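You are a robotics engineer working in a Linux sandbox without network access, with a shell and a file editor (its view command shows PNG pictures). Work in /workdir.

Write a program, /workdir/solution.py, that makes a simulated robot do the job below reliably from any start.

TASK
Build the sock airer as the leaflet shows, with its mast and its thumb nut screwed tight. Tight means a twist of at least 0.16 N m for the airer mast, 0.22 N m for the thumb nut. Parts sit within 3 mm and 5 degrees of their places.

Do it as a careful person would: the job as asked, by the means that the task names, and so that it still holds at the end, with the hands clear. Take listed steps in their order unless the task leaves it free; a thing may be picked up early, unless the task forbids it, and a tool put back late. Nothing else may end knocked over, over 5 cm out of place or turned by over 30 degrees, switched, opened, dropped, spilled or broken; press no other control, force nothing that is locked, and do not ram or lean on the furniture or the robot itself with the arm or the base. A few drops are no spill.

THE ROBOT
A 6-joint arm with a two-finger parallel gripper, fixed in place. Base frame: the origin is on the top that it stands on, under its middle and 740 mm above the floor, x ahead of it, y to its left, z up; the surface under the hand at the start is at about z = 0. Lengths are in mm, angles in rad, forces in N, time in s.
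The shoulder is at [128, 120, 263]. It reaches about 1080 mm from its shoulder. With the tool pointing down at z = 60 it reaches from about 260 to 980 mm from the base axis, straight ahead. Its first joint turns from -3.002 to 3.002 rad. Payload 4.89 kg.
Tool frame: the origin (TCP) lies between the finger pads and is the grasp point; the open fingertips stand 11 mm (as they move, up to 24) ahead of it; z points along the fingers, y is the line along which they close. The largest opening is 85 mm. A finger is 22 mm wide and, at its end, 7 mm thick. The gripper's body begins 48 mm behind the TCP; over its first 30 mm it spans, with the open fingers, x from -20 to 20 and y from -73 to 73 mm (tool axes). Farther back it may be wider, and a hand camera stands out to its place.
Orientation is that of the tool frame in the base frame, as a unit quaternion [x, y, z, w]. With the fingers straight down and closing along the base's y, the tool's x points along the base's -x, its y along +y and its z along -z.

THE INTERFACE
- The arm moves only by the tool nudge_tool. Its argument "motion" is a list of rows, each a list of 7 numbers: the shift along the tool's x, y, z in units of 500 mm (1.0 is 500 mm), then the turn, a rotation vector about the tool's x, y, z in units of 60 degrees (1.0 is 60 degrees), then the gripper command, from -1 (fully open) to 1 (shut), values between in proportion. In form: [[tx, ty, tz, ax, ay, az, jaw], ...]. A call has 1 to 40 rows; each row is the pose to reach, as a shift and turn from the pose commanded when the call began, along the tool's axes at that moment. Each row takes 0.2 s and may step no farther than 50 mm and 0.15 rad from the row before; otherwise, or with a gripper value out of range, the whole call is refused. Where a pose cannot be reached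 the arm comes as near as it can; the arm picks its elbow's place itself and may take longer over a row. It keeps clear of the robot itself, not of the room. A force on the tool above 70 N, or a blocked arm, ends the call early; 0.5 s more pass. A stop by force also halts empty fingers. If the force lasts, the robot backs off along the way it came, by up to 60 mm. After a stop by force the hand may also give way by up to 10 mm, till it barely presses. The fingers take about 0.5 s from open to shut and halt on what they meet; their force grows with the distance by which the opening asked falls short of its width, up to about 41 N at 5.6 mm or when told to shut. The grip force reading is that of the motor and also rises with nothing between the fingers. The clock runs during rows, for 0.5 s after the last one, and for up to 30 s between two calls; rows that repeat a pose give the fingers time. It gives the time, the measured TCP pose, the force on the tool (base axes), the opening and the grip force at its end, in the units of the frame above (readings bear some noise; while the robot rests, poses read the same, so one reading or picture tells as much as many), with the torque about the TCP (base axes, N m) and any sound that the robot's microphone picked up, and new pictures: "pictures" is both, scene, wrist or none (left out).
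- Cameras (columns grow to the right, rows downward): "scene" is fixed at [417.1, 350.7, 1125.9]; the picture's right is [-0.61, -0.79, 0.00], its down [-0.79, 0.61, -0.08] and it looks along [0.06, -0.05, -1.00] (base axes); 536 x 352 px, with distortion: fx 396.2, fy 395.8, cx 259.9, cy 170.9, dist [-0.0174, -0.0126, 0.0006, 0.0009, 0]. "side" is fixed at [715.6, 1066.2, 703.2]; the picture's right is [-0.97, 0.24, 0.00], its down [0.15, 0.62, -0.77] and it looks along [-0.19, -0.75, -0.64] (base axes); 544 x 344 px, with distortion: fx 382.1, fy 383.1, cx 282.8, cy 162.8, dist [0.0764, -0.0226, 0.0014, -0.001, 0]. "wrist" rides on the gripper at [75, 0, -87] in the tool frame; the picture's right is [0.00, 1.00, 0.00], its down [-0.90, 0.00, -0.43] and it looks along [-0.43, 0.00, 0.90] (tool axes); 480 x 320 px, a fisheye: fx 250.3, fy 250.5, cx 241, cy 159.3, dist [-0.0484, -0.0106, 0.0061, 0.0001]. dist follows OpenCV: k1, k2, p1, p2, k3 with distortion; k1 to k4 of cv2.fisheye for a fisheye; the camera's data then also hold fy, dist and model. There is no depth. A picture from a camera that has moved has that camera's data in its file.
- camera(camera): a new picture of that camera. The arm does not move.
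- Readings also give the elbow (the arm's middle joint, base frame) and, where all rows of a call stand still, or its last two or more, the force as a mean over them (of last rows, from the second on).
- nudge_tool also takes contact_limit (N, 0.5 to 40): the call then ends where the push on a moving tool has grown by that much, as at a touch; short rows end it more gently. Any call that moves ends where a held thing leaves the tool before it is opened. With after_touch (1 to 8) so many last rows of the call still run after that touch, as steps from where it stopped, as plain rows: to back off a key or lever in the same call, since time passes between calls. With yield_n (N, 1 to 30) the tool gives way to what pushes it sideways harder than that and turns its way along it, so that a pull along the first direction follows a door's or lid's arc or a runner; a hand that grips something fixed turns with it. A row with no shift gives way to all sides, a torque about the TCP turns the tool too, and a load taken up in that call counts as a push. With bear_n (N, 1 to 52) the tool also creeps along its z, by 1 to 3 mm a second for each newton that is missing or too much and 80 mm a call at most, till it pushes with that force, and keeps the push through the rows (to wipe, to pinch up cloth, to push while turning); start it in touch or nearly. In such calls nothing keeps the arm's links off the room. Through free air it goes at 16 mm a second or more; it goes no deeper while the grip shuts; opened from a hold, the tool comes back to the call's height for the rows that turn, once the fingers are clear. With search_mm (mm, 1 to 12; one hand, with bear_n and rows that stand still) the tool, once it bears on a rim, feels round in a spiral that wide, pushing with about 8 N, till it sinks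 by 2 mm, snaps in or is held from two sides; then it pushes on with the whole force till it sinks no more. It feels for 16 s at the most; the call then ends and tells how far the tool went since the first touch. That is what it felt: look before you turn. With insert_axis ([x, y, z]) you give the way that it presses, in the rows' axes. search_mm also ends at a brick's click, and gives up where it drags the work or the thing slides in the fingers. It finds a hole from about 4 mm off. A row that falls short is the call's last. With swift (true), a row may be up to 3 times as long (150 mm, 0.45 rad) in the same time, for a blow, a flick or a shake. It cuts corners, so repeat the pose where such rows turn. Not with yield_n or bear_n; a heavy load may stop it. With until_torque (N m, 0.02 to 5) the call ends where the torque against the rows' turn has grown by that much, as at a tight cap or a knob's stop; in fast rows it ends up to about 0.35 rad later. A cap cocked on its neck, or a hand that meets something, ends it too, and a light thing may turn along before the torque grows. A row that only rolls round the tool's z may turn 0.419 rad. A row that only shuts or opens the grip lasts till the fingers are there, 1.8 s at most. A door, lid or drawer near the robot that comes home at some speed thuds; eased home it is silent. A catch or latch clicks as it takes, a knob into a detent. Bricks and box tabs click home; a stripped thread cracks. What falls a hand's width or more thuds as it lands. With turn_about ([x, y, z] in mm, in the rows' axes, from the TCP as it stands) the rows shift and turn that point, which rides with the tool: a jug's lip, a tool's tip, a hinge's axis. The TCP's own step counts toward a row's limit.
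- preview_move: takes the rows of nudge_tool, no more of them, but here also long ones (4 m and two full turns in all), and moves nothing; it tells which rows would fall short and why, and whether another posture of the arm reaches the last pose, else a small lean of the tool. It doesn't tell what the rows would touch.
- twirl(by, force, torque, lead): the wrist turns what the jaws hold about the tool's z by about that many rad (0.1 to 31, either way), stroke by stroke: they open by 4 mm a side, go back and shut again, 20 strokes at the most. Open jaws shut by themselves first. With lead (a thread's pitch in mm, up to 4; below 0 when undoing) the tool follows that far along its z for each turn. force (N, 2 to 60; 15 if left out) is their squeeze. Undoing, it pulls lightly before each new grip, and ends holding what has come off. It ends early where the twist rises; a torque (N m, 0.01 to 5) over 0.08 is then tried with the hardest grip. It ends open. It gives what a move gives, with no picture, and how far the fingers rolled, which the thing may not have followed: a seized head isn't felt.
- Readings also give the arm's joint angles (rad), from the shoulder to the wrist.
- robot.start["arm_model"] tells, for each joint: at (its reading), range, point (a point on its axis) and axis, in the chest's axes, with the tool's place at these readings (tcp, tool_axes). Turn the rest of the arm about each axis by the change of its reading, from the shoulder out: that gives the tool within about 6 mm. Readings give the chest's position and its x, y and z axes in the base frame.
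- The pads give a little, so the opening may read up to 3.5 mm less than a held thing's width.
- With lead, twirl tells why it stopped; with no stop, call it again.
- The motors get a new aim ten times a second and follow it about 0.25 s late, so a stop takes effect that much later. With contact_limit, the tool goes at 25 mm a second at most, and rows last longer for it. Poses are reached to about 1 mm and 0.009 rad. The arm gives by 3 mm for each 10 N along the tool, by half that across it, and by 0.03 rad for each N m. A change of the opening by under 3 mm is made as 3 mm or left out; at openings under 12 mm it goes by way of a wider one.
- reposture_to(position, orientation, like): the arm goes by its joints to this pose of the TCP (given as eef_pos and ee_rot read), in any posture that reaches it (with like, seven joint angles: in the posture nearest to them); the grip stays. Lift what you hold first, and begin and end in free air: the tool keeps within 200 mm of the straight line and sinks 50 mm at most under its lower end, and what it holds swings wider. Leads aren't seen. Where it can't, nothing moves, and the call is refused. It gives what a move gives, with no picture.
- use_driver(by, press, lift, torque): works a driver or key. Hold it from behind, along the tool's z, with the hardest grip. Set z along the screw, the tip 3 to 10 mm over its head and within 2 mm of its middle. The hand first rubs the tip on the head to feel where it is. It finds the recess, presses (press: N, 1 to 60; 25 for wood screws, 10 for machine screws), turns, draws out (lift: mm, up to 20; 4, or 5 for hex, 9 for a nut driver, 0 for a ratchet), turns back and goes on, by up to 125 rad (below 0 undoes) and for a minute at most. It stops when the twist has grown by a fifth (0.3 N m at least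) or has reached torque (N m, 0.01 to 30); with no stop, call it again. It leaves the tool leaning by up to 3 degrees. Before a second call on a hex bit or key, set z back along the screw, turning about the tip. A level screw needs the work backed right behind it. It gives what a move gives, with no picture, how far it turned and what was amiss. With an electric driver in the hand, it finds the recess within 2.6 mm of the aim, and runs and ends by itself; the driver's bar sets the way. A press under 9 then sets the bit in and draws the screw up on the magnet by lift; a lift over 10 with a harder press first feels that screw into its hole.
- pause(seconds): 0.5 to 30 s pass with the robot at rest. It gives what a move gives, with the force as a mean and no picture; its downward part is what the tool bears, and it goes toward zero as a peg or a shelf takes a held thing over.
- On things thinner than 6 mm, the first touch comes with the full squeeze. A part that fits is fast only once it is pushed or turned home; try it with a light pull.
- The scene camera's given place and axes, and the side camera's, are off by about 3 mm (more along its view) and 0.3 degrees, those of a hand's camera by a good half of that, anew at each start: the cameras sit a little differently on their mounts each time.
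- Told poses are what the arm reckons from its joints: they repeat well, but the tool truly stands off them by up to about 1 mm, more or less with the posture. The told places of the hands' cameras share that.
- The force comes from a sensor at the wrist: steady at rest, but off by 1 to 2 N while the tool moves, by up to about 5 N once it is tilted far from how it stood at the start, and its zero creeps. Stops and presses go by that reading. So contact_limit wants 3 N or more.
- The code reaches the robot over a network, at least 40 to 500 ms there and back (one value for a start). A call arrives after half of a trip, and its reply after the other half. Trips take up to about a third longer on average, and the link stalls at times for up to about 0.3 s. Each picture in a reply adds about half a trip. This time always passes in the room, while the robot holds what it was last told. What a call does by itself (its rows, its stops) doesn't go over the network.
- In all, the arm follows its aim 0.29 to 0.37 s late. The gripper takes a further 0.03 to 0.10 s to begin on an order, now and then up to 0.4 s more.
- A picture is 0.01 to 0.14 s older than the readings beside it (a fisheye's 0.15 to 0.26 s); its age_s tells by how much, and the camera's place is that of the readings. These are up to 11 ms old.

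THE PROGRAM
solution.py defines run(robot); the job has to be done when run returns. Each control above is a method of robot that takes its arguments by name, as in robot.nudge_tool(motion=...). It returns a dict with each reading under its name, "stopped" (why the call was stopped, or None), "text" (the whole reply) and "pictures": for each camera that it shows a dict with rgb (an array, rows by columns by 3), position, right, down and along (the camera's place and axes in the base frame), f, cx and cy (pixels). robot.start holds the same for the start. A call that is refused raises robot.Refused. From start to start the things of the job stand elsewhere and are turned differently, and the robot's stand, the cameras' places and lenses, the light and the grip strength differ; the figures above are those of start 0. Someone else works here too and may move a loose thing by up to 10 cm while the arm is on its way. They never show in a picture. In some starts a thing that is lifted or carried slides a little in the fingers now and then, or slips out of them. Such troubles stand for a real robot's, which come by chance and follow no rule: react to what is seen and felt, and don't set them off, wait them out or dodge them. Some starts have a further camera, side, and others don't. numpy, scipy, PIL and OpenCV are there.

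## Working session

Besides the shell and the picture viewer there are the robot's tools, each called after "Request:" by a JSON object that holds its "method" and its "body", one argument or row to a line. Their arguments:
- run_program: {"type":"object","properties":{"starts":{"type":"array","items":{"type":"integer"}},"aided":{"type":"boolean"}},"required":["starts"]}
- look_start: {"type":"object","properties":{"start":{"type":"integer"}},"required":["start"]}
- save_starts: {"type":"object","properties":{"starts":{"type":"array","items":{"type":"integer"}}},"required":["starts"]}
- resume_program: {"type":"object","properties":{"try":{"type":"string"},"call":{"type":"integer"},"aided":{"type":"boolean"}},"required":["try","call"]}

Start 0 reads:
time: 0.0
eef_pos: [541.2, -118.6, 254.8]
ee_rot: [0.0, 1.0, 0.0, 0.0]
contact_force: [0.0, 0.0, 0.0]
torque: [0.0, 0.0, 0.0]
gripper_width: 85.1
gripper_force: 0.1
joint angles: [-0.515, 0.082, 0.0, 1.995, 2.075, 1.571, -0.515]
elbow: [92.9, -11.0, 687.1]
chest position: [-0.2, 0.0, 262.8]
chest axes: [[1.0, 0.0, 0.0], [0.0, 1.0, 0.0], [0.0, 0.0, 1.0]]
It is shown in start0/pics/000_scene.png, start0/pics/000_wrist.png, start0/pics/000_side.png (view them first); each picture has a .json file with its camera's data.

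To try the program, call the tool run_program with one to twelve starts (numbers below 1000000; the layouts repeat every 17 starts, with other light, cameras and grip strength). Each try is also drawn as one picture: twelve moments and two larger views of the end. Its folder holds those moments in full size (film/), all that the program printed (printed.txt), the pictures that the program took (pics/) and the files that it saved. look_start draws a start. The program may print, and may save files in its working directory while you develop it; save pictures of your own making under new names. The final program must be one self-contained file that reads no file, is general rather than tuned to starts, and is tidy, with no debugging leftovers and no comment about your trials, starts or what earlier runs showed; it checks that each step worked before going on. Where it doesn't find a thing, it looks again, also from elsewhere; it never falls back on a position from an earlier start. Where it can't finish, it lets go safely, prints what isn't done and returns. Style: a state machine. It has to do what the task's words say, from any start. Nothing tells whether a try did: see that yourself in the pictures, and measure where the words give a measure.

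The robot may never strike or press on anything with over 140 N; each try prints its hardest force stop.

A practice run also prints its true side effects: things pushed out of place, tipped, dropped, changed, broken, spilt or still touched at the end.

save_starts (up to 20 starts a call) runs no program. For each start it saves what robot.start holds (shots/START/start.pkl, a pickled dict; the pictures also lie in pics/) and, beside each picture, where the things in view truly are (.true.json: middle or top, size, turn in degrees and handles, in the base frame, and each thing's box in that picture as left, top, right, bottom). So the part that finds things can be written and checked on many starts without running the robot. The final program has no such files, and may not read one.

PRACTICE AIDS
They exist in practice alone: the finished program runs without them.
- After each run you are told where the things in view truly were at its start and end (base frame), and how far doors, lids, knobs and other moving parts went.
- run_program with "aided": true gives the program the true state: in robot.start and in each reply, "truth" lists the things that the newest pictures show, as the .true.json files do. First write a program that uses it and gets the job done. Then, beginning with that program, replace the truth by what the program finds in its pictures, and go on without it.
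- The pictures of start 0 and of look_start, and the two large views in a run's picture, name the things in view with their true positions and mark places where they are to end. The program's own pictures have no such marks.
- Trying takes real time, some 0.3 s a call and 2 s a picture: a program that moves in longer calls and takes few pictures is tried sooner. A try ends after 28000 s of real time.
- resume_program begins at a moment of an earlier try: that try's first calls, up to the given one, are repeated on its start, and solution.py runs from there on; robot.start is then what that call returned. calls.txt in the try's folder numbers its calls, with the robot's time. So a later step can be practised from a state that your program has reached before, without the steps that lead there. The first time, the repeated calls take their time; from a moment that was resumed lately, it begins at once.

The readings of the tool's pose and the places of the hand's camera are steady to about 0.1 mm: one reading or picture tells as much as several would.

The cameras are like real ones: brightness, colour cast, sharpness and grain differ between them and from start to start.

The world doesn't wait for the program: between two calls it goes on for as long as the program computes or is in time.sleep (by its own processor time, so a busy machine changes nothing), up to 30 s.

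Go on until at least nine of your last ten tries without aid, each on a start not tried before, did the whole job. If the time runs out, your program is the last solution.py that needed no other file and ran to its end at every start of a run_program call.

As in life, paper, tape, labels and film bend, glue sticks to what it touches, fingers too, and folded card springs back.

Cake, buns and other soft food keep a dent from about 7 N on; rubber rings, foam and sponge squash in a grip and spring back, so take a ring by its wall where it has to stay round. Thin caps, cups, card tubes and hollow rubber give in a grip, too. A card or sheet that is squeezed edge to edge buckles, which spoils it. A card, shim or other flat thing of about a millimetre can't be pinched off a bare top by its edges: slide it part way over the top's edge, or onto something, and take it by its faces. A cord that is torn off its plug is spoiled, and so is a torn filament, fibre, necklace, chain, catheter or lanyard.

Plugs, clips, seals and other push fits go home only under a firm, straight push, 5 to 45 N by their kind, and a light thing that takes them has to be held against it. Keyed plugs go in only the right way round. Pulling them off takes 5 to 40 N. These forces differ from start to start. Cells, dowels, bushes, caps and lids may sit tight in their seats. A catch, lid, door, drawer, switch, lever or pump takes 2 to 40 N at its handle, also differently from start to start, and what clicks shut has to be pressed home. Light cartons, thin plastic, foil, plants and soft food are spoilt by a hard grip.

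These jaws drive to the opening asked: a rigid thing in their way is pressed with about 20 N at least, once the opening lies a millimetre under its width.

```bash
cd /workdir; ls -laR . | head -60; cat start0/pics/*.json; nproc; python3 -c "import cv2, scipy, numpy; print(cv2.__version__, scipy.__version__, numpy.__version__)"
```

```text
.:
total 16
drwxr-xr-x  4 agent agent 4096 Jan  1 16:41 .
drwxr-xr-x 22 root  root  4096 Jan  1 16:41 ..
drwxr-xr-x  2 agent agent 4096 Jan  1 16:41 pics
drwxr-xr-x  3 agent agent 4096 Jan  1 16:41 start0

./pics:
total 8
drwxr-xr-x 2 agent agent 4096 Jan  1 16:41 .
drwxr-xr-x 4 agent agent 4096 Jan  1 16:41 ..

./start0:
total 12
drwxr-xr-x 3 agent agent 4096 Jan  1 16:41 .
drwxr-xr-x 4 agent agent 4096 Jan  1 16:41 ..
drwxr-xr-x 2 agent agent 4096 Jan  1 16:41 pics

./start0/pics:
total 844
drwxr-xr-x 2 agent agent   4096 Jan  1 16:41 .
drwxr-xr-x 3 agent agent   4096 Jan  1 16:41 ..
-rw-r--r-- 1 agent agent    276 Jan  1  1970 000_scene.json
-rw-r--r-- 1 agent agent 303849 Jan  1  1970 000_scene.png
-rw-r--r-- 1 agent agent    273 Jan  1  1970 000_side.json
-rw-r--r-- 1 agent agent 290851 Jan  1  1970 000_side.png
-rw-r--r-- 1 agent agent    269 Jan  1  1970 000_wrist.json
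-rw-r--r-- 1 agent agent 240414 Jan  1  1970 000_wrist.png
{"position": [417.1, 350.7, 1125.9], "right": [-0.6074, -0.7944, 0.0], "down": [-0.7921, 0.6056, -0.0765], "along": [0.0608, -0.0465, -0.9971], "f": 396.2, "cx": 259.9, "cy": 170.9, "fy": 395.8, "dist": [-0.0174, -0.0126, 0.0006, 0.0009, 0], "model": "radial", "age_s": 0.082}{"position": [715.6, 1066.2, 703.2], "right": [-0.9702, 0.2424, 0.0], "down": [0.1543, 0.6174, -0.7714], "along": [-0.187, -0.7484, -0.6364], "f": 382.1, "cx": 282.8, "cy": 162.8, "fy": 383.1, "dist": [0.0764, -0.0226, 0.0014, -0.001, 0], "model": "radial", "age_s": 0.084}{"position": [467.1, -118.5, 341.5], "right": [0.0011, 1.0, 0.001], "down": [0.9022, -0.0014, 0.4313], "along": [0.4313, 0.0004, -0.9022], "f": 250.3, "cx": 241.0, "cy": 159.3, "fy": 250.5, "dist": [-0.0484, -0.0106, 0.0061, 0.0001], "model": "fisheye", "age_s": 0.247}2
4.12.0 1.16.1 2.3.5
```

View /workdir/start0/pics/000_scene.png

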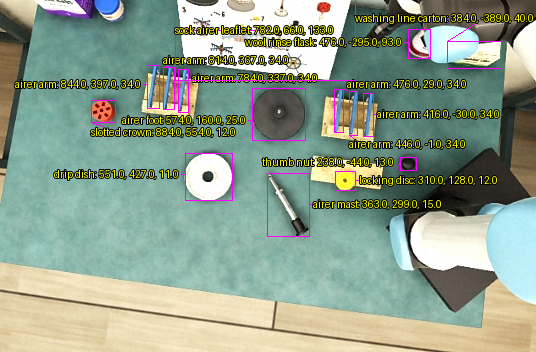

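View /workdir/start0/pics/000_wrist.png

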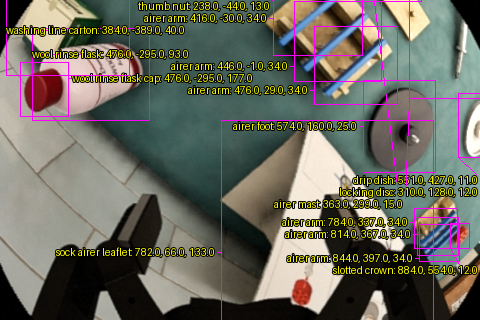

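View /workdir/start0/pics/000_side.png

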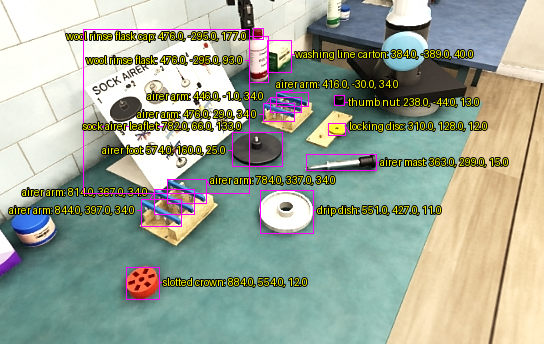

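Request:
{"method": "save_starts", "body": {
  "starts": [0,1,2,3,4,5,6,7,8,9,10,11,12,13,14,15,16]
}}

```text
shots/0: start.pkl, pics/000_scene.true.json, pics/000_wrist.true.json, pics/000_side.true.json
shots/1: start.pkl, pics/000_scene.true.json, pics/000_wrist.true.json, pics/000_side.true.json
shots/2: start.pkl, pics/000_scene.true.json, pics/000_wrist.true.json, pics/000_side.true.json
shots/3: start.pkl, pics/000_scene.true.json, pics/000_wrist.true.json, pics/000_side.true.json
shots/4: start.pkl, pics/000_scene.true.json, pics/000_wrist.true.json, pics/000_side.true.json
shots/5: start.pkl, pics/000_scene.true.json, pics/000_wrist.true.json, pics/000_side.true.json
shots/6: start.pkl, pics/000_scene.true.json, pics/000_wrist.true.json, pics/000_side.true.json
shots/7: start.pkl, pics/000_scene.true.json, pics/000_wrist.true.json, pics/000_side.true.json
shots/8: start.pkl, pics/000_scene.true.json, pics/000_wrist.true.json, pics/000_side.true.json
shots/9: start.pkl, pics/000_scene.true.json, pics/000_wrist.true.json, pics/000_side.true.json
shots/10: start.pkl, pics/000_scene.true.json, pics/000_wrist.true.json, pics/000_side.true.json
shots/11: start.pkl, pics/000_scene.true.json, pics/000_wrist.true.json, pics/000_side.true.json
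shots/12: start.pkl, pics/000_scene.true.json, pics/000_wrist.true.json, pics/000_side.true.json
shots/13: start.pkl, pics/000_scene.true.json, pics/000_wrist.true.json, pics/000_side.true.json
shots/14: start.pkl, pics/000_scene.true.json, pics/000_wrist.true.json, pics/000_side.true.json
shots/15: start.pkl, pics/000_scene.true.json, pics/000_wrist.true.json, pics/000_side.true.json
shots/16: start.pkl, pics/000_scene.true.json, pics/000_wrist.true.json, pics/000_side.true.json
```

```bash
cd /workdir; ls shots/0 shots/0/pics; cat shots/0/pics/000_scene.true.json; python3 -c "
import pickle
d=pickle.load(open('shots/0/start.pkl','rb'))
for k,v in d.items():
    if k=='pictures':
        for c,p in v.items(): print(c,{a:(b if a!='rgb' else b.shape) for a,b in p.items()})
    else: print(k,v)
"
```

```text
shots/0:
pics
start.pkl

shots/0/pics:
000_scene.json
000_scene.png
000_scene.true.json
000_side.json
000_side.png
000_side.true.json
000_wrist.json
000_wrist.png
000_wrist.true.json
{"time_s": 0.0, "things": [{"name": "airer foot", "centre": [574.0, 160.0, 25.0], "size": [150.0, 150.0, 50.0], "yaw": 113.0, "tilt": 0, "foot_top_z": [0.0, 51.0], "box": [252, 88, 305, 140]}, {"name": "drip dish", "centre": [551.0, 427.0, 11.0], "size": [132.0, 132.0, 22.0], "yaw": 46.0, "tilt": 0, "foot_top_z": [0.0, 22.0], "box": [185, 153, 232, 200]}, {"name": "slotted crown", "centre": [884.0, 554.0, 12.0], "size": [57.0, 58.0, 24.0], "yaw": 68.0, "tilt": 0, "foot_top_z": [0.0, 24.0], "box": [91, 100, 115, 122]}, {"name": "airer arm", "centre": [844.0, 397.0, 34.0], "size": [118.0, 8.0, 41.0], "yaw": -45.0, "tilt": 0, "foot_top_z": [13.0, 54.0], "box": [147, 65, 159, 108]}, {"name": "airer arm", "centre": [814.0, 367.0, 34.0], "size": [118.0, 8.0, 41.0], "yaw": -45.0, "tilt": 0, "foot_top_z":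 [13.0, 54.0], "box": [163, 67, 174, 109]}, {"name": "airer arm", "centre": [784.0, 337.0, 34.0], "size": [118.0, 8.0, 41.0], "yaw": -45.0, "tilt": 0, "foot_top_z": [13.0, 54.0], "box": [178, 69, 188, 112]}, {"name": "airer arm", "centre": [476.0, 29.0, 34.0], "size": [118.0, 8.0, 41.0], "yaw": -45.0, "tilt": 0, "foot_top_z": [13.0, 54.0], "box": [334, 89, 343, 132]}, {"name": "airer arm", "centre": [446.0, -1.0, 34.0], "size": [118.0, 8.0, 41.0], "yaw": -45.0, "tilt": 0, "foot_top_z": [13.0, 54.0], "box": [349, 91, 357, 135]}, {"name": "airer arm", "centre": [416.0, -30.0, 34.0], "size": [118.0, 8.0, 41.0], "yaw": -45.0, "tilt": 0, "foot_top_z": [13.0, 54.0], "box": [363, 93, 373, 136]}, {"name": "locking disc", "centre": [310.0, 128.0, 12.0], "size": [54.0, 54.0, 8.0], "yaw": -159.0, "tilt": 0, "foot_top_z": [8.0, 16.0], "box": [335, 171, 355, 190]}, {"name": "airer mast", "centre": [363.0, 299.0, 15.0], "size": [40.0, 40.0, 194.0], "yaw": -7.0, "tilt": 93, "foot_top_z": [-10.0, 40.0], "box": [267, 173, 309, 236]}, {"name": "thumb nut", "centre": [238.0, -44.0, 13.0], "size": [34.0, 34.0, 25.0], "yaw": 174.0, "tilt": 0, "foot_top_z": [0.0, 25.0], "box": [400, 157, 416, 170]}, {"name": "wool rinse flask cap", "centre": [476.0, -295.0, 177.0], "size": [40.0, 36.0, 26.0], "yaw": -133.0, "tilt": 0, "foot_top_z": [164.0, 190.0]}, {"name": "wool rinse flask", "centre": [476.0, -295.0, 93.0], "size": [86.0, 60.0, 185.0], "yaw": -133.0, "tilt": 0, "foot_top_z": [0.0, 185.0], "box": [408, 29, 430, 58]}, {"name": "sock airer leaflet", "centre": [782.0, 66.0, 133.0], "size": [420.0, 193.0, 265.0], "yaw": -134.0, "tilt": 0, "foot_top_z": [0.0, 265.0], "box": [175, -14, 355, 80]}, {"name": "washing line carton", "centre": [384.0, -389.0, 40.0], "size": [110.0, 70.0, 80.0], "yaw": -133.0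, "tilt": 0, "foot_top_z": [0.0, 80.0], "box": [447, 41, 501, 68]}]}stopped None
text time: 0.0
eef_pos: [541.2, -118.6, 254.8]
ee_rot: [0.0, 1.0, 0.0, 0.0]
contact_force: [0.0, 0.0, 0.0]
torque: [0.0, 0.0, 0.0]
gripper_width: 85.1
gripper_force: 0.1
joint angles: [-0.515, 0.082, 0.0, 1.995, 2.075, 1.571, -0.515]
elbow: [92.9, -11.0, 687.1]
chest position: [-0.2, 0.0, 262.8]
chest axes: [[1.0, 0.0, 0.0], [0.0, 1.0, 0.0], [0.0, 0.0, 1.0]]
time 0.0
eef_pos [541.2, -118.6, 254.8]
ee_rot [0.0, 1.0, 0.0, 0.0]
contact_force [0.0, 0.0, 0.0]
torque [0.0, 0.0, 0.0]
gripper_width 85.1
gripper_force 0.1
joint angles [-0.515, 0.082, 0.0, 1.995, 2.075, 1.571, -0.515]
elbow [92.9, -11.0, 687.1]
chest position [-0.2, 0.0, 262.8]
chest axes [[1.0, 0.0, 0.0], [0.0, 1.0, 0.0], [0.0, 0.0, 1.0]]
scene {'position': array([ 417.1,  350.7, 1125.9]), 'right': array([-0.6074, -0.7944,  0.    ]), 'down': array([-0.7921,  0.6056, -0.0765]), 'along': array([ 0.0608, -0.0465, -0.9971]), 'f': 396.2, 'cx': 259.9, 'cy': 170.9, 'fy': 395.8, 'dist': array([-0.0174, -0.0126,  0.0006,  0.0009,  0.    ]), 'model': 'radial', 'age_s': 0.082, 'rgb': (352, 536, 3)}
wrist {'position': array([ 467.1, -118.5,  341.5]), 'right': array([0.0011, 1.    , 0.001 ]), 'down': array([ 0.9022, -0.0014,  0.4313]), 'along': array([ 4.313e-01,  4.000e-04, -9.022e-01]), 'f': 250.3, 'cx': 241.0, 'cy': 159.3, 'fy': 250.5, 'dist': array([-0.0484, -0.0106,  0.0061,  0.0001]), 'model': 'fisheye', 'age_s': 0.247, 'rgb': (320, 480, 3)}
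side {'position': array([ 715.6, 1066.2,  703.2]), 'right': array([-0.9702,  0.2424,  0.    ]), 'down': array([ 0.1543,  0.6174, -0.7714]), 'along': array([-0.187 , -0.7484, -0.6364]), 'f': 382.1, 'cx': 282.8, 'cy': 162.8, 'fy': 383.1, 'dist': array([ 0.0764, -0.0226,  0.0014, -0.001 ,  0.    ]), 'model': 'radial', 'age_s': 0.084, 'rgb': (344, 544, 3)}
arm_model {'at': [-0.5154, 0.08116, 0.0, 1.99543, 2.07607, 1.57045, -0.51522], 'range': [[-2.96706, 2.96706], [-1.65806, 1.95477], [0.0, 0.0], [0.03491, 2.86234], [-1.15192, 4.76475], [-2.96706, 2.96706], [-3.05433, 3.05433]], 'point': [[60.0, 0.0, 0.0], [128.0, 120.1, 0.0], [128.0, 120.1, 0.0], [93.4, -10.9, 423.6], [391.8, -179.9, 233.7], [454.4, -69.4, 233.7], [541.4, -118.7, 133.7]], 'axis': [[0.0, 0.0, 1.0], [0.4929, 0.8701, 0.0], [0.0, 0.0, 0.0], [0.4929, 0.8701, 0.0], [-0.4929, -0.8701, 0.0], [-0.8701, 0.4929, 0.0005], [-0.0003, 0.0005, -1.0]], 'slides': [False, False, False, False, False, False, False], 'tcp': [541.3, -118.6, -8.4], 'tool_axes': [[-1.0, 0.0002, 0.0003], [0.0002, 1.0, 0.0005], [-0.0003, 0.0005, -1.0]]}
```

```bash
cd /workdir; mkdir -p v; python3 -c "
import cv2, numpy as np
for cam in ['scene','side']:
  for k in range(0,17,6):
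    ims=[]
    for s in range(k,k+6):
        im=cv2.imread(f'shots/{s}/pics/000_{cam}.png') if s<17 else None
        c=np.zeros((400,600,3),np.uint8)
        if im is not None:
            print(s,cam,im.shape); c[:min(400,im.shape[0]),:min(600,im.shape[1])]=im[:400,:600]
        cv2.putText(c,str(s),(5,395),0,0.7,(0,255,255),2)
        ims.append(c)
    cv2.imwrite(f'v/{cam}_{k}.png',np.vstack([np.hstack(ims[:3]),np.hstack(ims[3:])]))
"
```

```text
0 scene (352, 536, 3)
1 scene (352, 536, 3)
2 scene (352, 536, 3)
3 scene (352, 536, 3)
4 scene (352, 536, 3)
5 scene (352, 536, 3)
6 scene (352, 536, 3)
7 scene (352, 536, 3)
8 scene (352, 536, 3)
9 scene (352, 536, 3)
10 scene (352, 536, 3)
11 scene (352, 536, 3)
12 scene (352, 536, 3)
13 scene (352, 536, 3)
14 scene (352, 536, 3)
15 scene (352, 536, 3)
16 scene (352, 536, 3)
0 side (344, 544, 3)
1 side (344, 544, 3)
2 side (344, 544, 3)
3 side (344, 544, 3)
4 side (344, 544, 3)
5 side (344, 544, 3)
6 side (344, 544, 3)
7 side (344, 544, 3)
8 side (344, 544, 3)
9 side (344, 544, 3)
10 side (344, 544, 3)
11 side (344, 544, 3)
12 side (344, 544, 3)
13 side (344, 544, 3)
14 side (344, 544, 3)
15 side (344, 544, 3)
16 side (344, 544, 3)
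```

View /workdir/v/scene_0.png

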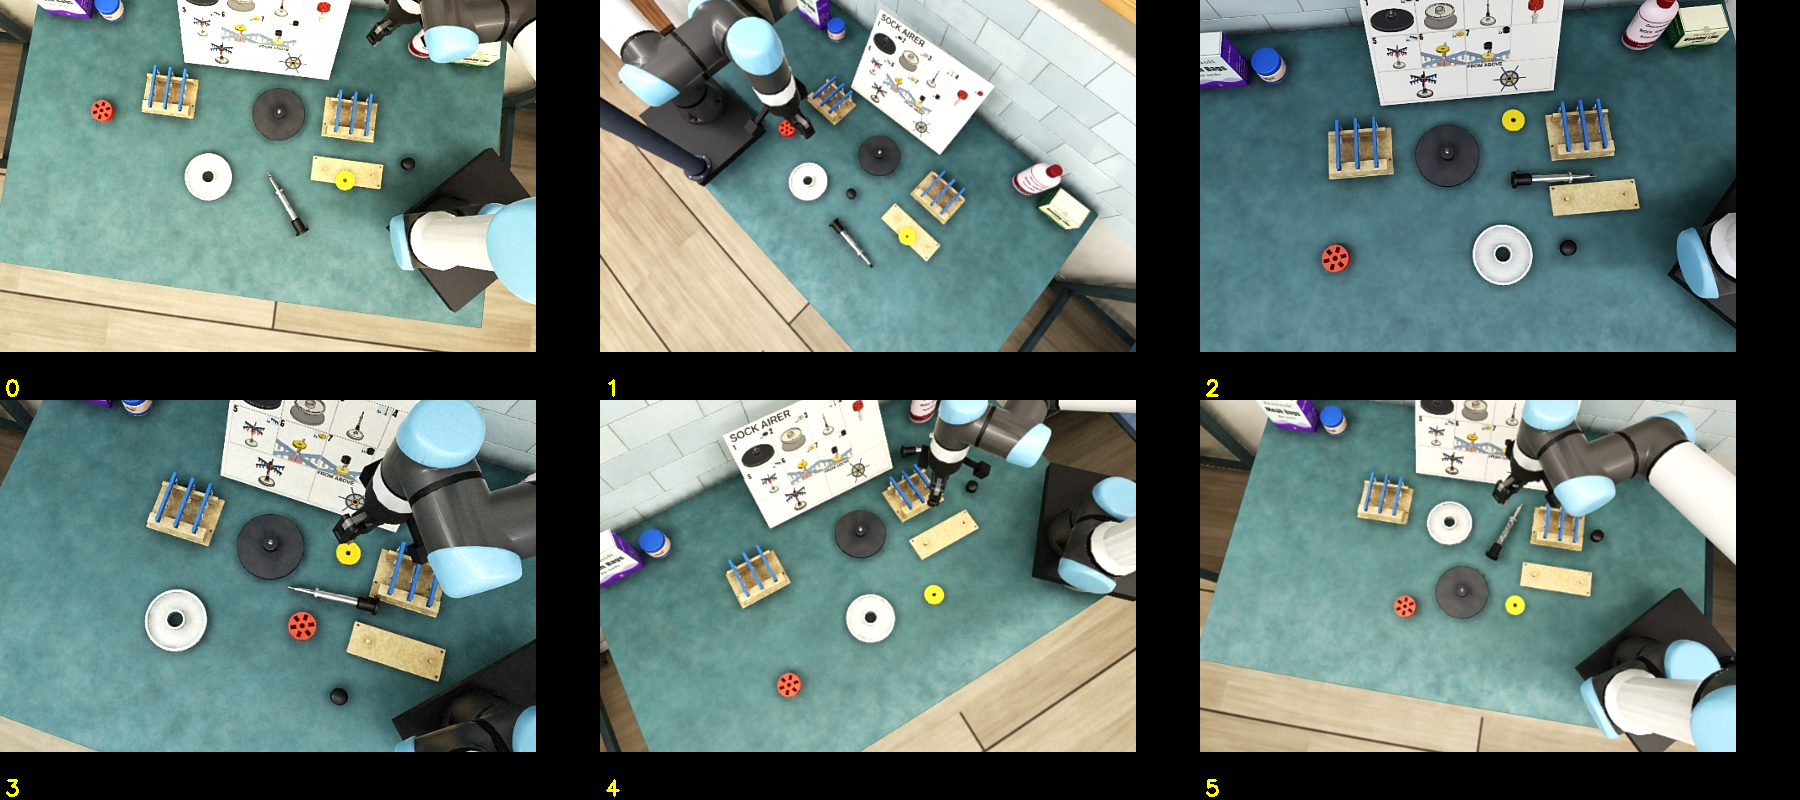

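View /workdir/v/scene_6.png

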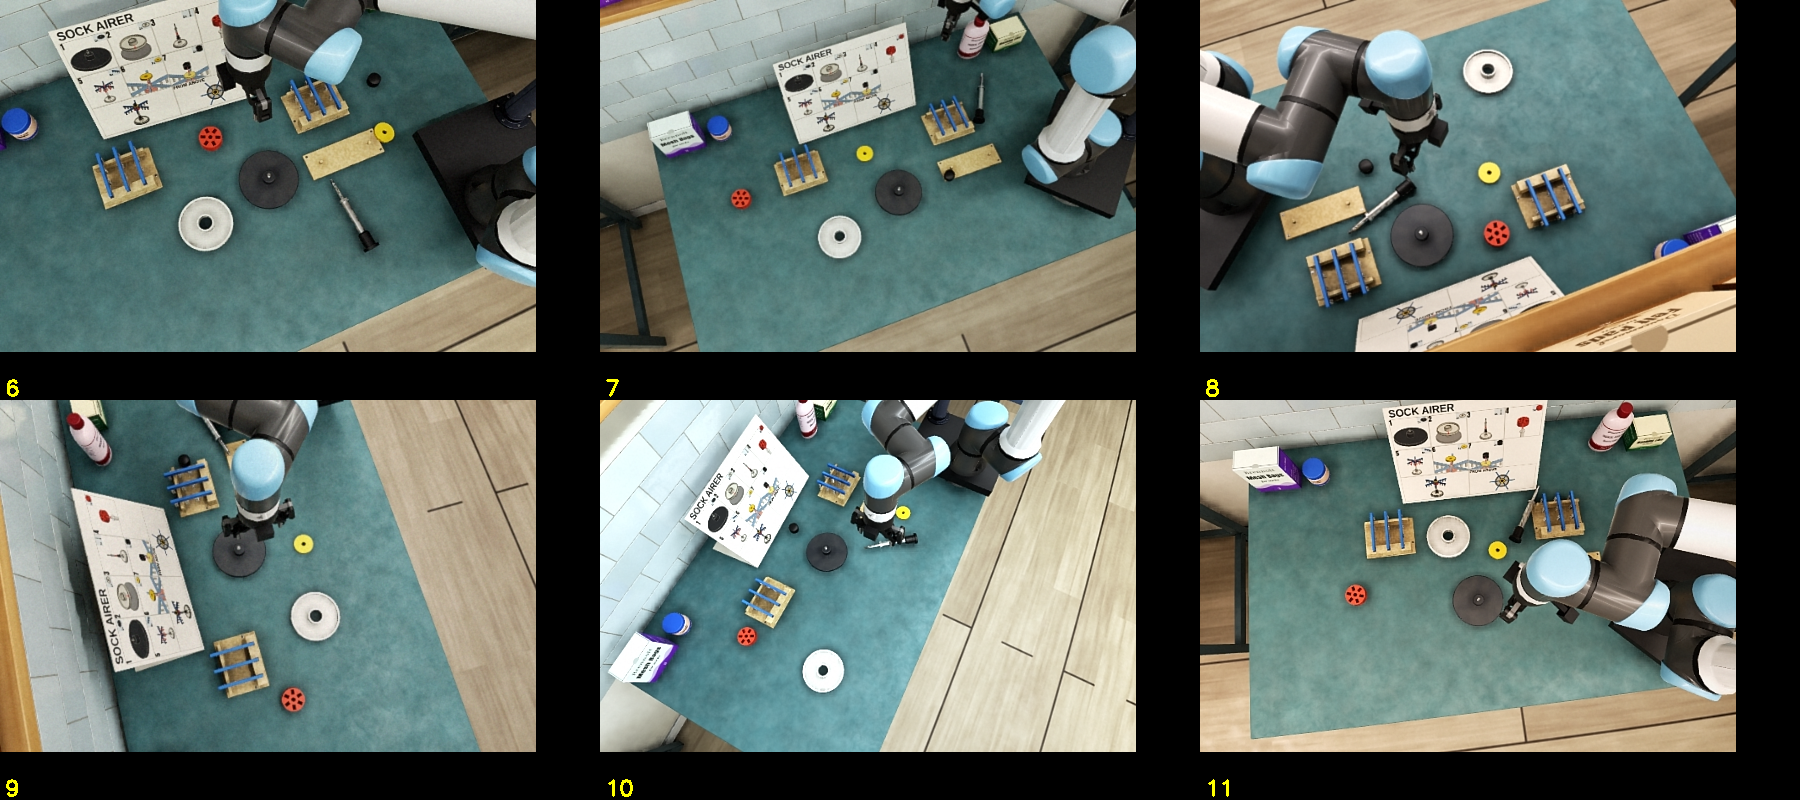

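View /workdir/v/scene_12.png

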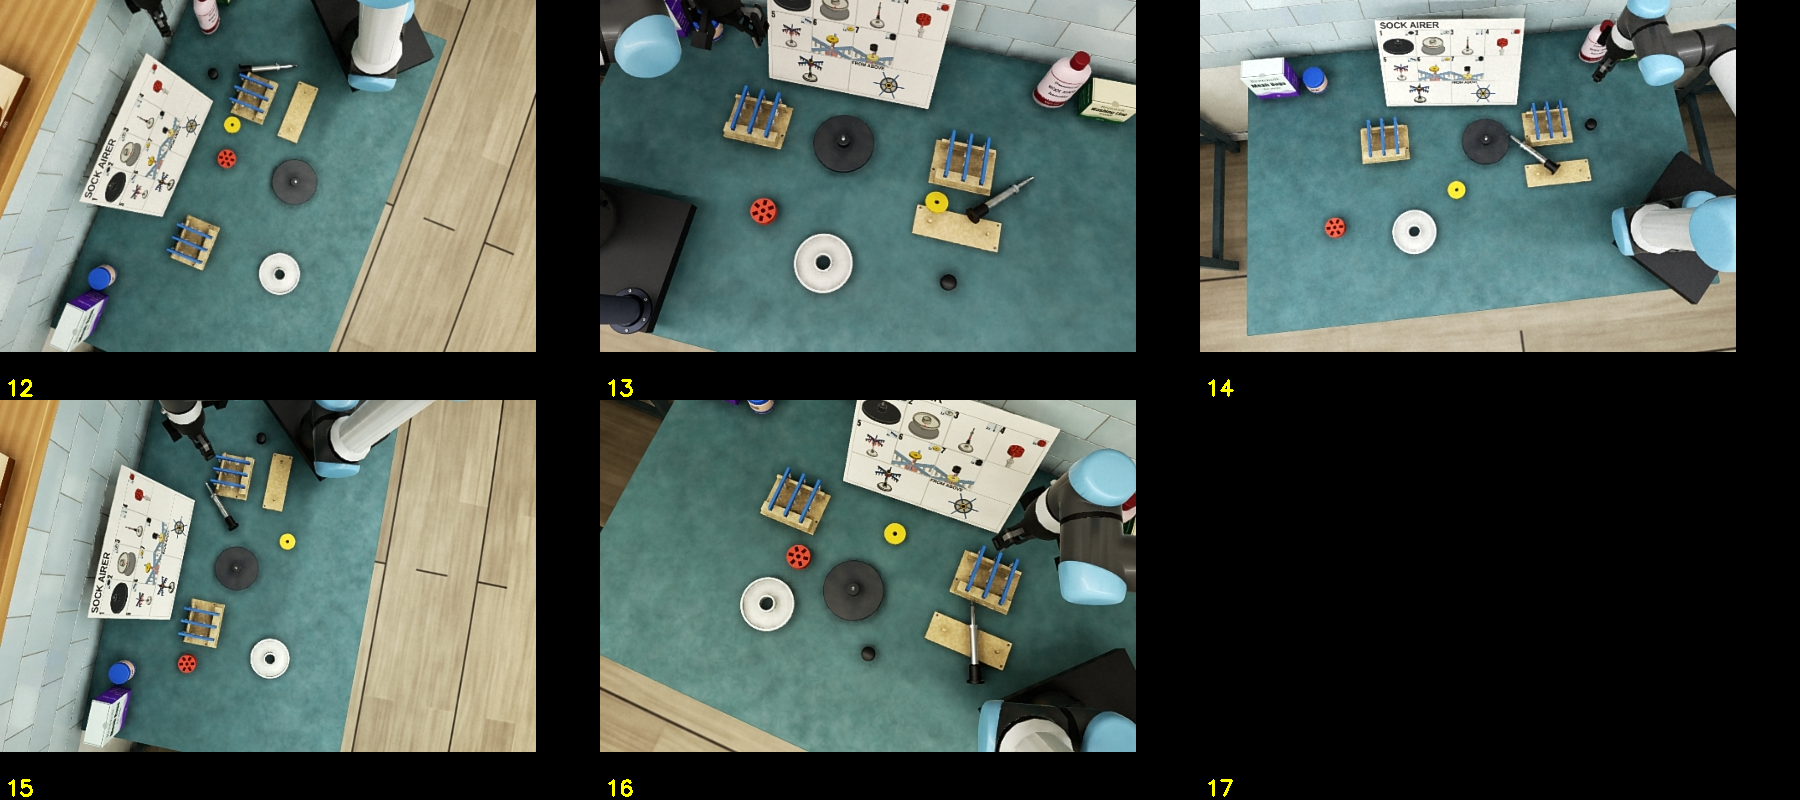

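```bash
cd /workdir; python3 -c "
import json,glob,pickle,numpy as np
for s in range(17):
    T={}
    for f in sorted(glob.glob(f'shots/{s}/pics/*.true.json')):
        for t in json.load(open(f))['things']:
            T[(t['name'],tuple(t['centre']))]=t
    d=pickle.load(open(f'shots/{s}/start.pkl','rb'))
    print('==',s,d['eef_pos'],d['ee_rot'],d['joint angles'],list(d['pictures']), d['chest position'])
    for (n,c),t in T.items():
        if 'flask' in n or 'carton' in n or 'jar' in n: continue
        print('  ',n,[int(v) for v in c],'r=%d'%np.hypot(c[0],c[1]),[int(v) for v in t['size']],t['yaw'],t['tilt'],t['foot_top_z'],{k:v for k,v in t.items() if k not in('name','centre','size','yaw','tilt','foot_top_z','box')})
" > v/truth.txt; grep -v "airer arm" v/truth.txt | cut -c1-150 | head -150
```

```text
== 0 [541.2, -118.6, 254.8] [0.0, 1.0, 0.0, 0.0] [-0.515, 0.082, 0.0, 1.995, 2.075, 1.571, -0.515] ['scene', 'wrist', 'side'] [-0.2, 0.0, 262.8]
   airer foot [574, 160, 25] r=595 [150, 150, 50] 113.0 0 [0.0, 51.0] {}
   drip dish [551, 427, 11] r=697 [132, 132, 22] 46.0 0 [0.0, 22.0] {}
   slotted crown [884, 554, 12] r=1043 [57, 58, 24] 68.0 0 [0.0, 24.0] {}
   locking disc [310, 128, 12] r=335 [54, 54, 8] -159.0 0 [8.0, 16.0] {}
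   airer mast [363, 299, 15] r=470 [40, 40, 194] -7.0 93 [-10.0, 40.0] {}
   thumb nut [238, -44, 13] r=242 [34, 34, 25] 174.0 0 [0.0, 25.0] {}
   sock airer leaflet [782, 66, 133] r=784 [420, 193, 265] -134.0 0 [0.0, 265.0] {}
== 1 [191.7, -397.7, 343.0] [0.0, 1.0, -0.001, 0.0] [-1.576, -0.199, 0.0, 2.012, 1.817, 1.571, -1.576] ['scene', 'wrist', 'side'] [-0.1, 0.1, 263.0]
   airer foot [375, -539, 25] r=656 [150, 150, 50] 80.0 0 [0.0, 51.0] {}
   drip dish [134, -429, 11] r=449 [132, 132, 22] 65.0 0 [0.0, 22.0] {}
   slotted crown [215, -232, 12] r=316 [57, 58, 24] 44.0 0 [0.0, 24.0] {}
   locking disc [233, -797, 12] r=830 [54, 54, 8] 64.0 0 [8.0, 16.0] {}
   airer mast [91, -688, 15] r=693 [40, 40, 194] -94.0 93 [-10.0, 40.0] {}
   thumb nut [206, -566, 13] r=602 [34, 34, 25] -15.0 0 [0.0, 25.0] {}
== 2 [555.7, -252.1, 320.8] [-0.001, 1.0, 0.001, -0.001] [-0.714, 0.157, 0.0, 1.723, 1.88, 1.571, -0.716] ['scene', 'wrist', 'side'] [-0.1, 0.0, 263.1
   airer foot [681, 213, 25] r=713 [150, 150, 50] 77.0 0 [0.0, 51.0] {}
   drip dish [439, 309, 11] r=536 [132, 132, 22] -110.0 0 [0.0, 22.0] {}
   slotted crown [713, 552, 12] r=901 [57, 58, 24] -4.0 0 [0.0, 24.0] {}
   locking disc [618, 44, 4] r=619 [54, 54, 8] -134.0 0 [0.0, 8.0] {}
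   airer mast [457, 98, 15] r=467 [40, 40, 194] -136.0 93 [-10.0, 40.0] {}
   thumb nut [337, 205, 13] r=394 [34, 34, 25] -46.0 0 [0.0, 25.0] {}
   sock airer leaflet [807, 3, 133] r=807 [420, 193, 265] -134.0 0 [0.0, 265.0] {}
== 3 [462.8, 53.8, 306.7] [0.001, 1.0, 0.0, 0.0] [-0.202, -0.204, 0.0, 2.114, 1.911, 1.571, -0.202] ['scene', 'wrist', 'side'] [0.1, -0.0, 263.0]
   airer foot [578, 169, 25] r=602 [150, 150, 50] 142.0 0 [0.0, 51.0] {}
   drip dish [524, 424, 11] r=674 [132, 132, 22] -123.0 0 [0.0, 22.0] {}
   slotted crown [390, 191, 12] r=434 [57, 58, 24] -49.0 0 [0.0, 24.0] {}
   locking disc [486, 21, 4] r=486 [54, 54, 8] -89.0 0 [0.0, 8.0] {}
   airer mast [416, 103, 15] r=428 [40, 40, 194] 50.0 93 [-10.0, 40.0] {}
   thumb nut [227, 191, 13] r=296 [34, 34, 25] 47.0 0 [0.0, 25.0] {}
   sock airer leaflet [698, -22, 133] r=698 [420, 193, 265] -136.0 0 [0.0, 265.0] {}
== 4 [461.3, 47.2, 267.2] [-0.001, 1.0, -0.001, -0.001] [-0.22, -0.166, 0.0, 2.194, 2.026, 1.573, -0.222] ['scene', 'wrist', 'side'] [-0.0, 0.0, 263.0
   airer foot [631, 98, 25] r=638 [150, 150, 50] 51.0 0 [0.0, 51.0] {}
   drip dish [541, 335, 11] r=636 [132, 132, 22] -128.0 0 [0.0, 22.0] {}
   slotted crown [699, 560, 12] r=895 [57, 58, 24] -84.0 0 [0.0, 24.0] {}
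   locking disc [387, 225, 4] r=447 [54, 54, 8] 41.0 0 [0.0, 8.0] {}
   airer mast [486, -235, 15] r=539 [40, 40, 194] -157.0 93 [-10.0, 40.0] {}
   thumb nut [344, -138, 13] r=370 [34, 34, 25] 87.0 0 [0.0, 25.0] {}
   sock airer leaflet [810, -67, 133] r=812 [420, 193, 265] -136.0 0 [0.0, 265.0] {}
== 5 [560.4, 31.5, 296.9] [0.0, 1.0, 0.0, 0.0] [-0.208, 0.047, 0.0, 1.911, 1.96, 1.571, -0.208] ['scene', 'wrist', 'side'] [0.2, 0.1, 263.0]
   airer foot [486, 242, 25] r=542 [150, 150, 50] -40.0 0 [0.0, 51.0] {}
   drip dish [675, 151, 11] r=691 [132, 132, 22] 143.0 0 [0.0, 22.0] {}
   slotted crown [545, 395, 12] r=673 [57, 58, 24] 16.0 0 [0.0, 24.0] {}
   locking disc [369, 143, 4] r=395 [54, 54, 8] 71.0 0 [0.0, 8.0] {}
   airer mast [558, 28, 15] r=558 [40, 40, 194] -66.0 93 [-10.0, 40.0] {}
   thumb nut [389, -175, 13] r=426 [34, 34, 25] -52.0 0 [0.0, 25.0] {}
   sock airer leaflet [790, -79, 133] r=793 [420, 193, 265] -134.0 0 [0.0, 265.0] {}
== 6 [514.7, -354.2, 303.9] [0.0, 1.0, 0.0, -0.001] [-0.897, 0.218, 0.0, 1.696, 1.913, 1.571, -0.897] ['scene', 'wrist', 'side'] [0.0, -0.1, 263.0]
   airer foot [509, -264, 25] r=573 [150, 150, 50] -179.0 0 [0.0, 51.0] {}
   drip dish [693, -219, 11] r=726 [132, 132, 22] -177.0 0 [0.0, 22.0] {}
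   slotted crown [604, -419, 12] r=735 [57, 58, 24] 96.0 0 [0.0, 24.0] {}
   locking disc [184, -265, 8] r=322 [54, 54, 8] -13.0 10 [-1.0, 18.0] {}
   airer mast [358, -106, 15] r=373 [40, 40, 194] -86.0 93 [-10.0, 40.0] {}
   thumb nut [140, -410, 13] r=433 [34, 34, 25] -146.0 0 [0.0, 25.0] {}
   sock airer leaflet [643, -604, 133] r=882 [420, 193, 265] 175.0 0 [0.0, 265.0] {}
== 7 [542.9, -171.1, 255.1] [0.0, 1.0, 0.0, 0.0] [-0.606, 0.119, 0.0, 1.951, 2.07, 1.571, -0.606] ['scene', 'wrist', 'side'] [0.3, -0.1, 263.0]
   airer foot [492, 301, 25] r=576 [150, 150, 50] -106.0 0 [0.0, 51.0] {}
   drip dish [598, 512, 11] r=787 [132, 132, 22] -90.0 0 [0.0, 22.0] {}
   slotted crown [933, 536, 12] r=1076 [57, 58, 24] -97.0 0 [0.0, 24.0] {}
   locking disc [646, 225, 4] r=684 [54, 54, 8] -166.0 0 [0.0, 8.0] {}
   airer mast [375, -131, 15] r=397 [40, 40, 194] -160.0 93 [-18.0, 49.0] {}
   thumb nut [366, 184, 21] r=409 [34, 34, 25] -141.0 0 [8.0, 33.0] {}
   sock airer leaflet [780, 70, 133] r=783 [420, 193, 265] -134.0 0 [0.0, 265.0] {}
== 8 [462.6, 207.5, 291.3] [-0.001, 1.0, 0.0, 0.001] [0.175, -0.066, 0.0, 2.04, 1.977, 1.571, 0.175] ['scene', 'wrist', 'side'] [-0.0, 0.1, 263.0]
   airer foot [497, 90, 25] r=505 [150, 150, 50] -44.0 0 [0.0, 51.0] {}
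   drip dish [462, 559, 11] r=725 [132, 132, 22] 64.0 0 [0.0, 22.0] {}
   slotted crown [657, 166, 12] r=677 [57, 58, 24] -116.0 0 [0.0, 24.0] {}
   locking disc [580, 300, 4] r=652 [54, 54, 8] 84.0 0 [0.0, 8.0] {}
   airer mast [377, 107, 15] r=391 [40, 40, 194] -115.0 93 [-10.0, 40.0] {}
   thumb nut [294, 184, 13] r=346 [34, 34, 25] 98.0 0 [0.0, 25.0] {}
   sock airer leaflet [669, -64, 133] r=672 [420, 193, 265] -135.0 0 [0.0, 265.0] {}
== 9 [519.8, -229.4, 287.4] [0.0, 1.0, -0.001, 0.0] [-0.726, 0.087, 0.0, 1.895, 1.983, 1.571, -0.728] ['scene', 'wrist', 'side'] [-0.1, -0.1, 262.9]
   airer foot [485, -277, 25] r=558 [150, 150, 50] -137.0 0 [0.0, 51.0] {}
   drip dish [718, -127, 11] r=729 [132, 132, 22] -38.0 0 [0.0, 22.0] {}
   slotted crown [909, -249, 12] r=942 [57, 58, 24] 109.0 0 [0.0, 24.0] {}
   locking disc [515, -97, 4] r=524 [54, 54, 8] 12.0 0 [0.0, 8.0] {}
   airer mast [102, -254, 16] r=273 [40, 40, 194] 16.0 92 [-8.0, 40.0] {}
   thumb nut [177, -361, 15] r=402 [34, 34, 25] -1.0 10 [0.0, 31.0] {}
   sock airer leaflet [515, -544, 133] r=749 [420, 193, 265] -178.0 0 [0.0, 265.0] {}
== 10 [563.3, -138.9, 270.0] [0.0, 1.0, 0.0, 0.0] [-0.529, 0.124, 0.0, 1.902, 2.026, 1.571, -0.529] ['scene', 'wrist', 'side'] [-0.1, 0.1, 262.9]
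   airer foot [584, -316, 25] r=664 [150, 150, 50] 95.0 0 [0.0, 51.0] {}
   drip dish [954, -131, 11] r=962 [132, 132, 22] 136.0 0 [0.0, 22.0] {}
   slotted crown [972, -409, 12] r=1054 [57, 58, 24] -122.0 0 [0.0, 24.0] {}
   locking disc [314, -131, 4] r=340 [54, 54, 8] 125.0 0 [0.0, 8.0] {}
   airer mast [454, -122, 15] r=470 [40, 40, 194] -54.0 93 [-10.0, 40.0] {}
   thumb nut [556, -471, 13] r=728 [34, 34, 25] -89.0 0 [0.0, 25.0] {}
== 11 [404.1, 255.1, 309.2] [-0.001, 1.0, -0.001, -0.001] [0.321, -0.145, 0.0, 2.059, 1.911, 1.573, 0.319] ['scene', 'wrist', 'side'] [0.1, 0.1, 263.0
   airer foot [476, 289, 25] r=556 [150, 150, 50] 43.0 0 [0.0, 51.0] {}
   drip dish [668, 190, 11] r=694 [132, 132, 22] -12.0 0 [0.0, 22.0] {}
   slotted crown [767, 500, 12] r=915 [57, 58, 24] 88.0 0 [0.0, 24.0] {}
   locking disc [523, 131, 4] r=539 [54, 54, 8] 13.0 0 [0.0, 8.0] {}
   airer mast [523, -17, 18] r=523 [40, 40, 194] -164.0 91 [-7.0, 44.0] {}
   thumb nut [294, -4, 21] r=294 [34, 34, 25] -179.0 0 [8.0, 33.0] {}
== 12 [604.8, -217.7, 270.7] [0.0, 1.0, 0.0, 0.001] [-0.611, 0.269, 0.0, 1.723, 1.993, 1.571, -0.611] ['scene', 'wrist', 'side'] [0.1, -0.0, 263.1]
   airer foot [428, 318, 25] r=533 [150, 150, 50] -98.0 0 [0.0, 51.0] {}
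   drip dish [591, 573, 11] r=823 [132, 132, 22] 119.0 0 [0.0, 22.0] {}
   slotted crown [603, 161, 12] r=624 [57, 58, 24] 85.0 0 [0.0, 24.0] {}
   locking disc [543, 62, 4] r=546 [54, 54, 8] 16.0 0 [0.0, 8.0] {}
   airer mast [359, -68, 15] r=365 [40, 40, 194] 162.0 93 [-10.0, 40.0] {}
   thumb nut [536, -123, 13] r=549 [34, 34, 25] 172.0 0 [0.0, 25.0] {}
   sock airer leaflet [790, 39, 133] r=790 [420, 193, 265] -136.0 0 [0.0, 265.0] {}
== 13 [441.4, -274.5, 318.8] [0.0, 1.0, 0.0, 0.0] [-0.913, -0.049, 0.0, 1.95, 1.901, 1.571, -0.913] ['scene', 'wrist', 'side'] [0.1, 0.0, 262.8]
   airer foot [398, -488, 25] r=629 [150, 150, 50] 161.0 0 [0.0, 51.0] {}
   drip dish [104, -513, 11] r=523 [132, 132, 22] -135.0 0 [0.0, 22.0] {}
   slotted crown [186, -349, 12] r=395 [57, 58, 24] 3.0 0 [0.0, 24.0] {}
   locking disc [302, -738, 9] r=797 [54, 54, 8] 135.0 12 [-2.0, 21.0] {}
   airer mast [350, -887, 17] r=953 [40, 40, 194] -45.0 97 [-14.0, 49.0] {}
   thumb nut [126, -796, 13] r=805 [34, 34, 25] 42.0 0 [0.0, 25.0] {}
   sock airer leaflet [633, -463, 133] r=784 [420, 193, 265] -89.0 0 [0.0, 265.0] {}
   sock clip pot cap [637, -58, 52] r=639 [77, 68, 16] -92.0 0 [44.0, 60.0] {}
   sock clip pot [637, -58, 28] r=639 [68, 68, 56] -92.0 0 [0.0, 56.0] {}
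== 14 [463.5, -166.2, 331.6] [-0.001, 1.0, -0.001, 0.0] [-0.702, -0.143, 0.0, 2.0, 1.857, 1.573, -0.703] ['scene', 'wrist', 'side'] [-0.3, -0.0, 263.1
   airer foot [634, 98, 25] r=641 [150, 150, 50] 45.0 0 [0.0, 51.0] {}
   drip dish [624, 458, 11] r=774 [132, 132, 22] 76.0 0 [0.0, 22.0] {}
   slotted crown [816, 598, 12] r=1011 [57, 58, 24] 167.0 0 [0.0, 24.0] {}
   locking disc [606, 277, 4] r=666 [54, 54, 8] -43.0 0 [0.0, 8.0] {}
   airer mast [499, 38, 23] r=500 [40, 40, 194] 0.0 93 [-2.0, 48.0] {}
   thumb nut [407, -157, 13] r=436 [34, 34, 25] 113.0 0 [0.0, 25.0] {}
== 15 [436.9, -77.7, 341.1] [0.0, 1.0, -0.001, 0.0] [-0.559, -0.29, 0.0, 2.086, 1.796, 1.573, -0.557] ['scene', 'wrist', 'side'] [0.1, 0.2, 263.2]
   airer foot [539, 210, 25] r=578 [150, 150, 50] 164.0 0 [0.0, 51.0] {}
   drip dish [615, 526, 11] r=809 [132, 132, 22] 127.0 0 [0.0, 22.0] {}
   slotted crown [854, 385, 12] r=936 [57, 58, 24] 148.0 0 [0.0, 24.0] {}
   locking disc [342, 230, 4] r=412 [54, 54, 8] 112.0 0 [0.0, 8.0] {}
   airer mast [466, -7, 15] r=466 [40, 40, 194] -92.0 93 [-10.0, 40.0] {}
   thumb nut [214, -124, 13] r=247 [34, 34, 25] -25.0 0 [0.0, 25.0] {}
   sock airer leaflet [746, 12, 133] r=746 [420, 193, 265] -135.0 0 [0.0, 265.0] {}
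== 16 [447.9, -49.9, 247.2] [0.0, 1.0, 0.0, 0.001] [-0.478, -0.176, 0.0, 2.26, 2.086, 1.571, -0.478] ['scene', 'wrist', 'side'] [-0.2, -0.0, 263.1]
   airer foot [506, 284, 25] r=580 [150, 150, 50] 140.0 0 [0.0, 51.0] {}
   drip dish [554, 492, 11] r=740 [132, 132, 22] 31.0 0 [0.0, 22.0] {}
   slotted crown [634, 379, 12] r=738 [57, 58, 24] 53.0 0 [0.0, 24.0] {}
   locking disc [602, 132, 4] r=616 [54, 54, 8] 28.0 0 [0.0, 8.0] {}
   airer mast [283, 65, 21] r=290 [40, 40, 194] -114.0 90 [-3.0, 45.0] {}
   thumb nut [350, 308, 13] r=466 [34, 34, 25] 18.0 0 [0.0, 25.0] {}
   sock airer leaflet [716, -19, 133] r=716 [420, 193, 265] -132.0 0 [0.0, 265.0] {}
```

```bash
cd /workdir; cat > lib0.py <<'EOF'
import math, pickle
import numpy as np, cv2
from scipy.spatial.transform import Rotation as Rot

def unit(v):
    v=np.asarray(v,float); return v/np.linalg.norm(v)
def down(yaw):
    """fingers down; tool x (camera side) points along yaw"""
    c,s=math.cos(yaw),math.sin(yaw)
    x=np.array([c,s,0.]); z=np.array([0,0,-1.]); return np.column_stack([x,np.cross(z,x),z])
def frame(z,xhint):
    z=unit(z); x=np.asarray(xhint,float); x=unit(x-z*(x@z)); return np.column_stack([x,np.cross(z,x),z])
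class Arm:
    def __init__(s,robot):
        s.r=robot; s.take(robot.start); s.p=s.mp.copy(); s.R=s.mR.copy(); s.jaw=-1.; s.n=0
    def take(s,o):
        s.o=o; s.mp=np.array(o['eef_pos'],float); s.mR=Rot.from_quat(o['ee_rot']).as_matrix(); return o
    def row(s,p,R,jaw):
        return list(s.R.T@(p-s.p)/500)+list(Rot.from_matrix(s.R.T@R).as_rotvec()/(math.pi/3))+[jaw]
    def go(s,p,R=None,jaw=None,step=45,hold=1,**kw):
        p=np.asarray(p,float); R=s.R if R is None else R; jaw=s.jaw if jaw is None else jaw
        rv=Rot.from_matrix(s.R.T@R).as_rotvec()
        n=max(1,math.ceil(np.linalg.norm(p-s.p)/step),math.ceil(np.linalg.norm(rv)/0.14))
        P=[(s.p+(p-s.p)*i/n, s.R@Rot.from_rotvec(rv*i/n).as_matrix()) for i in range(1,n+1)]+[(p,R)]*hold
        while P:
            c,P=P[:40],P[40:]
            o=s.take(s.r.nudge_tool(motion=[[float(v) for v in s.row(a,b,jaw)] for a,b in c],**kw))
            s.jaw=jaw
            if o['stopped']:
                print('STOP',o['stopped']); s.p,s.R=s.mp.copy(),s.mR.copy(); return o
            s.p,s.R=c[-1]
        return o
    def snap(s,name,cam='wrist'):
        o=s.r.camera(camera=cam); pic=o['pictures'][cam]
        pickle.dump((pic,s.mp,s.mR,o.get('truth')),open(f'{name}.pkl','wb'))
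        cv2.imwrite(f'{name}.png',pic['rgb'][:,:,::-1]); return pic
EOF
cat > ex1.py <<'EOF'
def run(robot):
    a=Arm(robot)
    T=robot.start['truth']
    print(type(T)); 
    T=T['things'] if isinstance(T,dict) else T
    L=[t for t in T if 'leaflet' in t['name']][0]
    c=np.array(L['centre']); yaw=math.radians(L['yaw'])
    u=np.array([math.cos(yaw),math.sin(yaw),0]); n=np.array([math.sin(yaw),-math.cos(yaw),0])
    if n@(np.array([500,300,0])-c)<0: n=-n
    print(u,n)
    up=unit(-n*120+np.array([0,0,265])); nn=unit(n*265+np.array([0,0,120]))
    mid=c+n*36
    a.go(a.p+[0,0,100])
    # camera normal to the leaflet
    k=0
    zt=unit(-nn*0.9-np.array([0,0,1])*0.43)
    for d,du,dv in [(300,0,0),(190,-130,80),(190,0,80),(190,130,80),(190,130,-20),(190,0,-20),(190,-130,-20)]:
        cam=mid+nn*d+u*du+up*dv
        # camera above the tool
        al=-nn
        z=unit(al*0.9+up*0.43); x=unit(up*0.9-al*0.43)
        R=frame(z,x)
        al2=unit(al*math.cos(0.0)); 
        p=cam-R@np.array([75,0,-87])
        print(p,R)
        if k==0:
            # tool x the other way: camera below is awkward, so lean down instead
            pass
        z=unit(al*0.9-up*0.43); x=unit(-up*0.9-al*0.43); R=frame(z,-x)
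        al=R@np.array([-0.43,0,0.9])
        z=unit(-nn*0.8-up*0.1); R=frame(z,up)
        al=R@np.array([-0.43,0,0.9])
        cam=mid+u*du+up*dv-al*d
        p=cam-R@np.array([75,0,-87])
        print(k,p)
        if k==0:
            o=robot.reposture_to(position=list(p),orientation=list(Rot.from_matrix(R).as_quat())); a.take(o); a.p,a.R=p,R
            print(o['text'])
        else: o=a.go(p,R)
        print(o['text'])
        a.snap(f'leaf{k}'); k+=1
EOF
cat lib0.py ex1.py > solution.py
```

```text
(no output)
```

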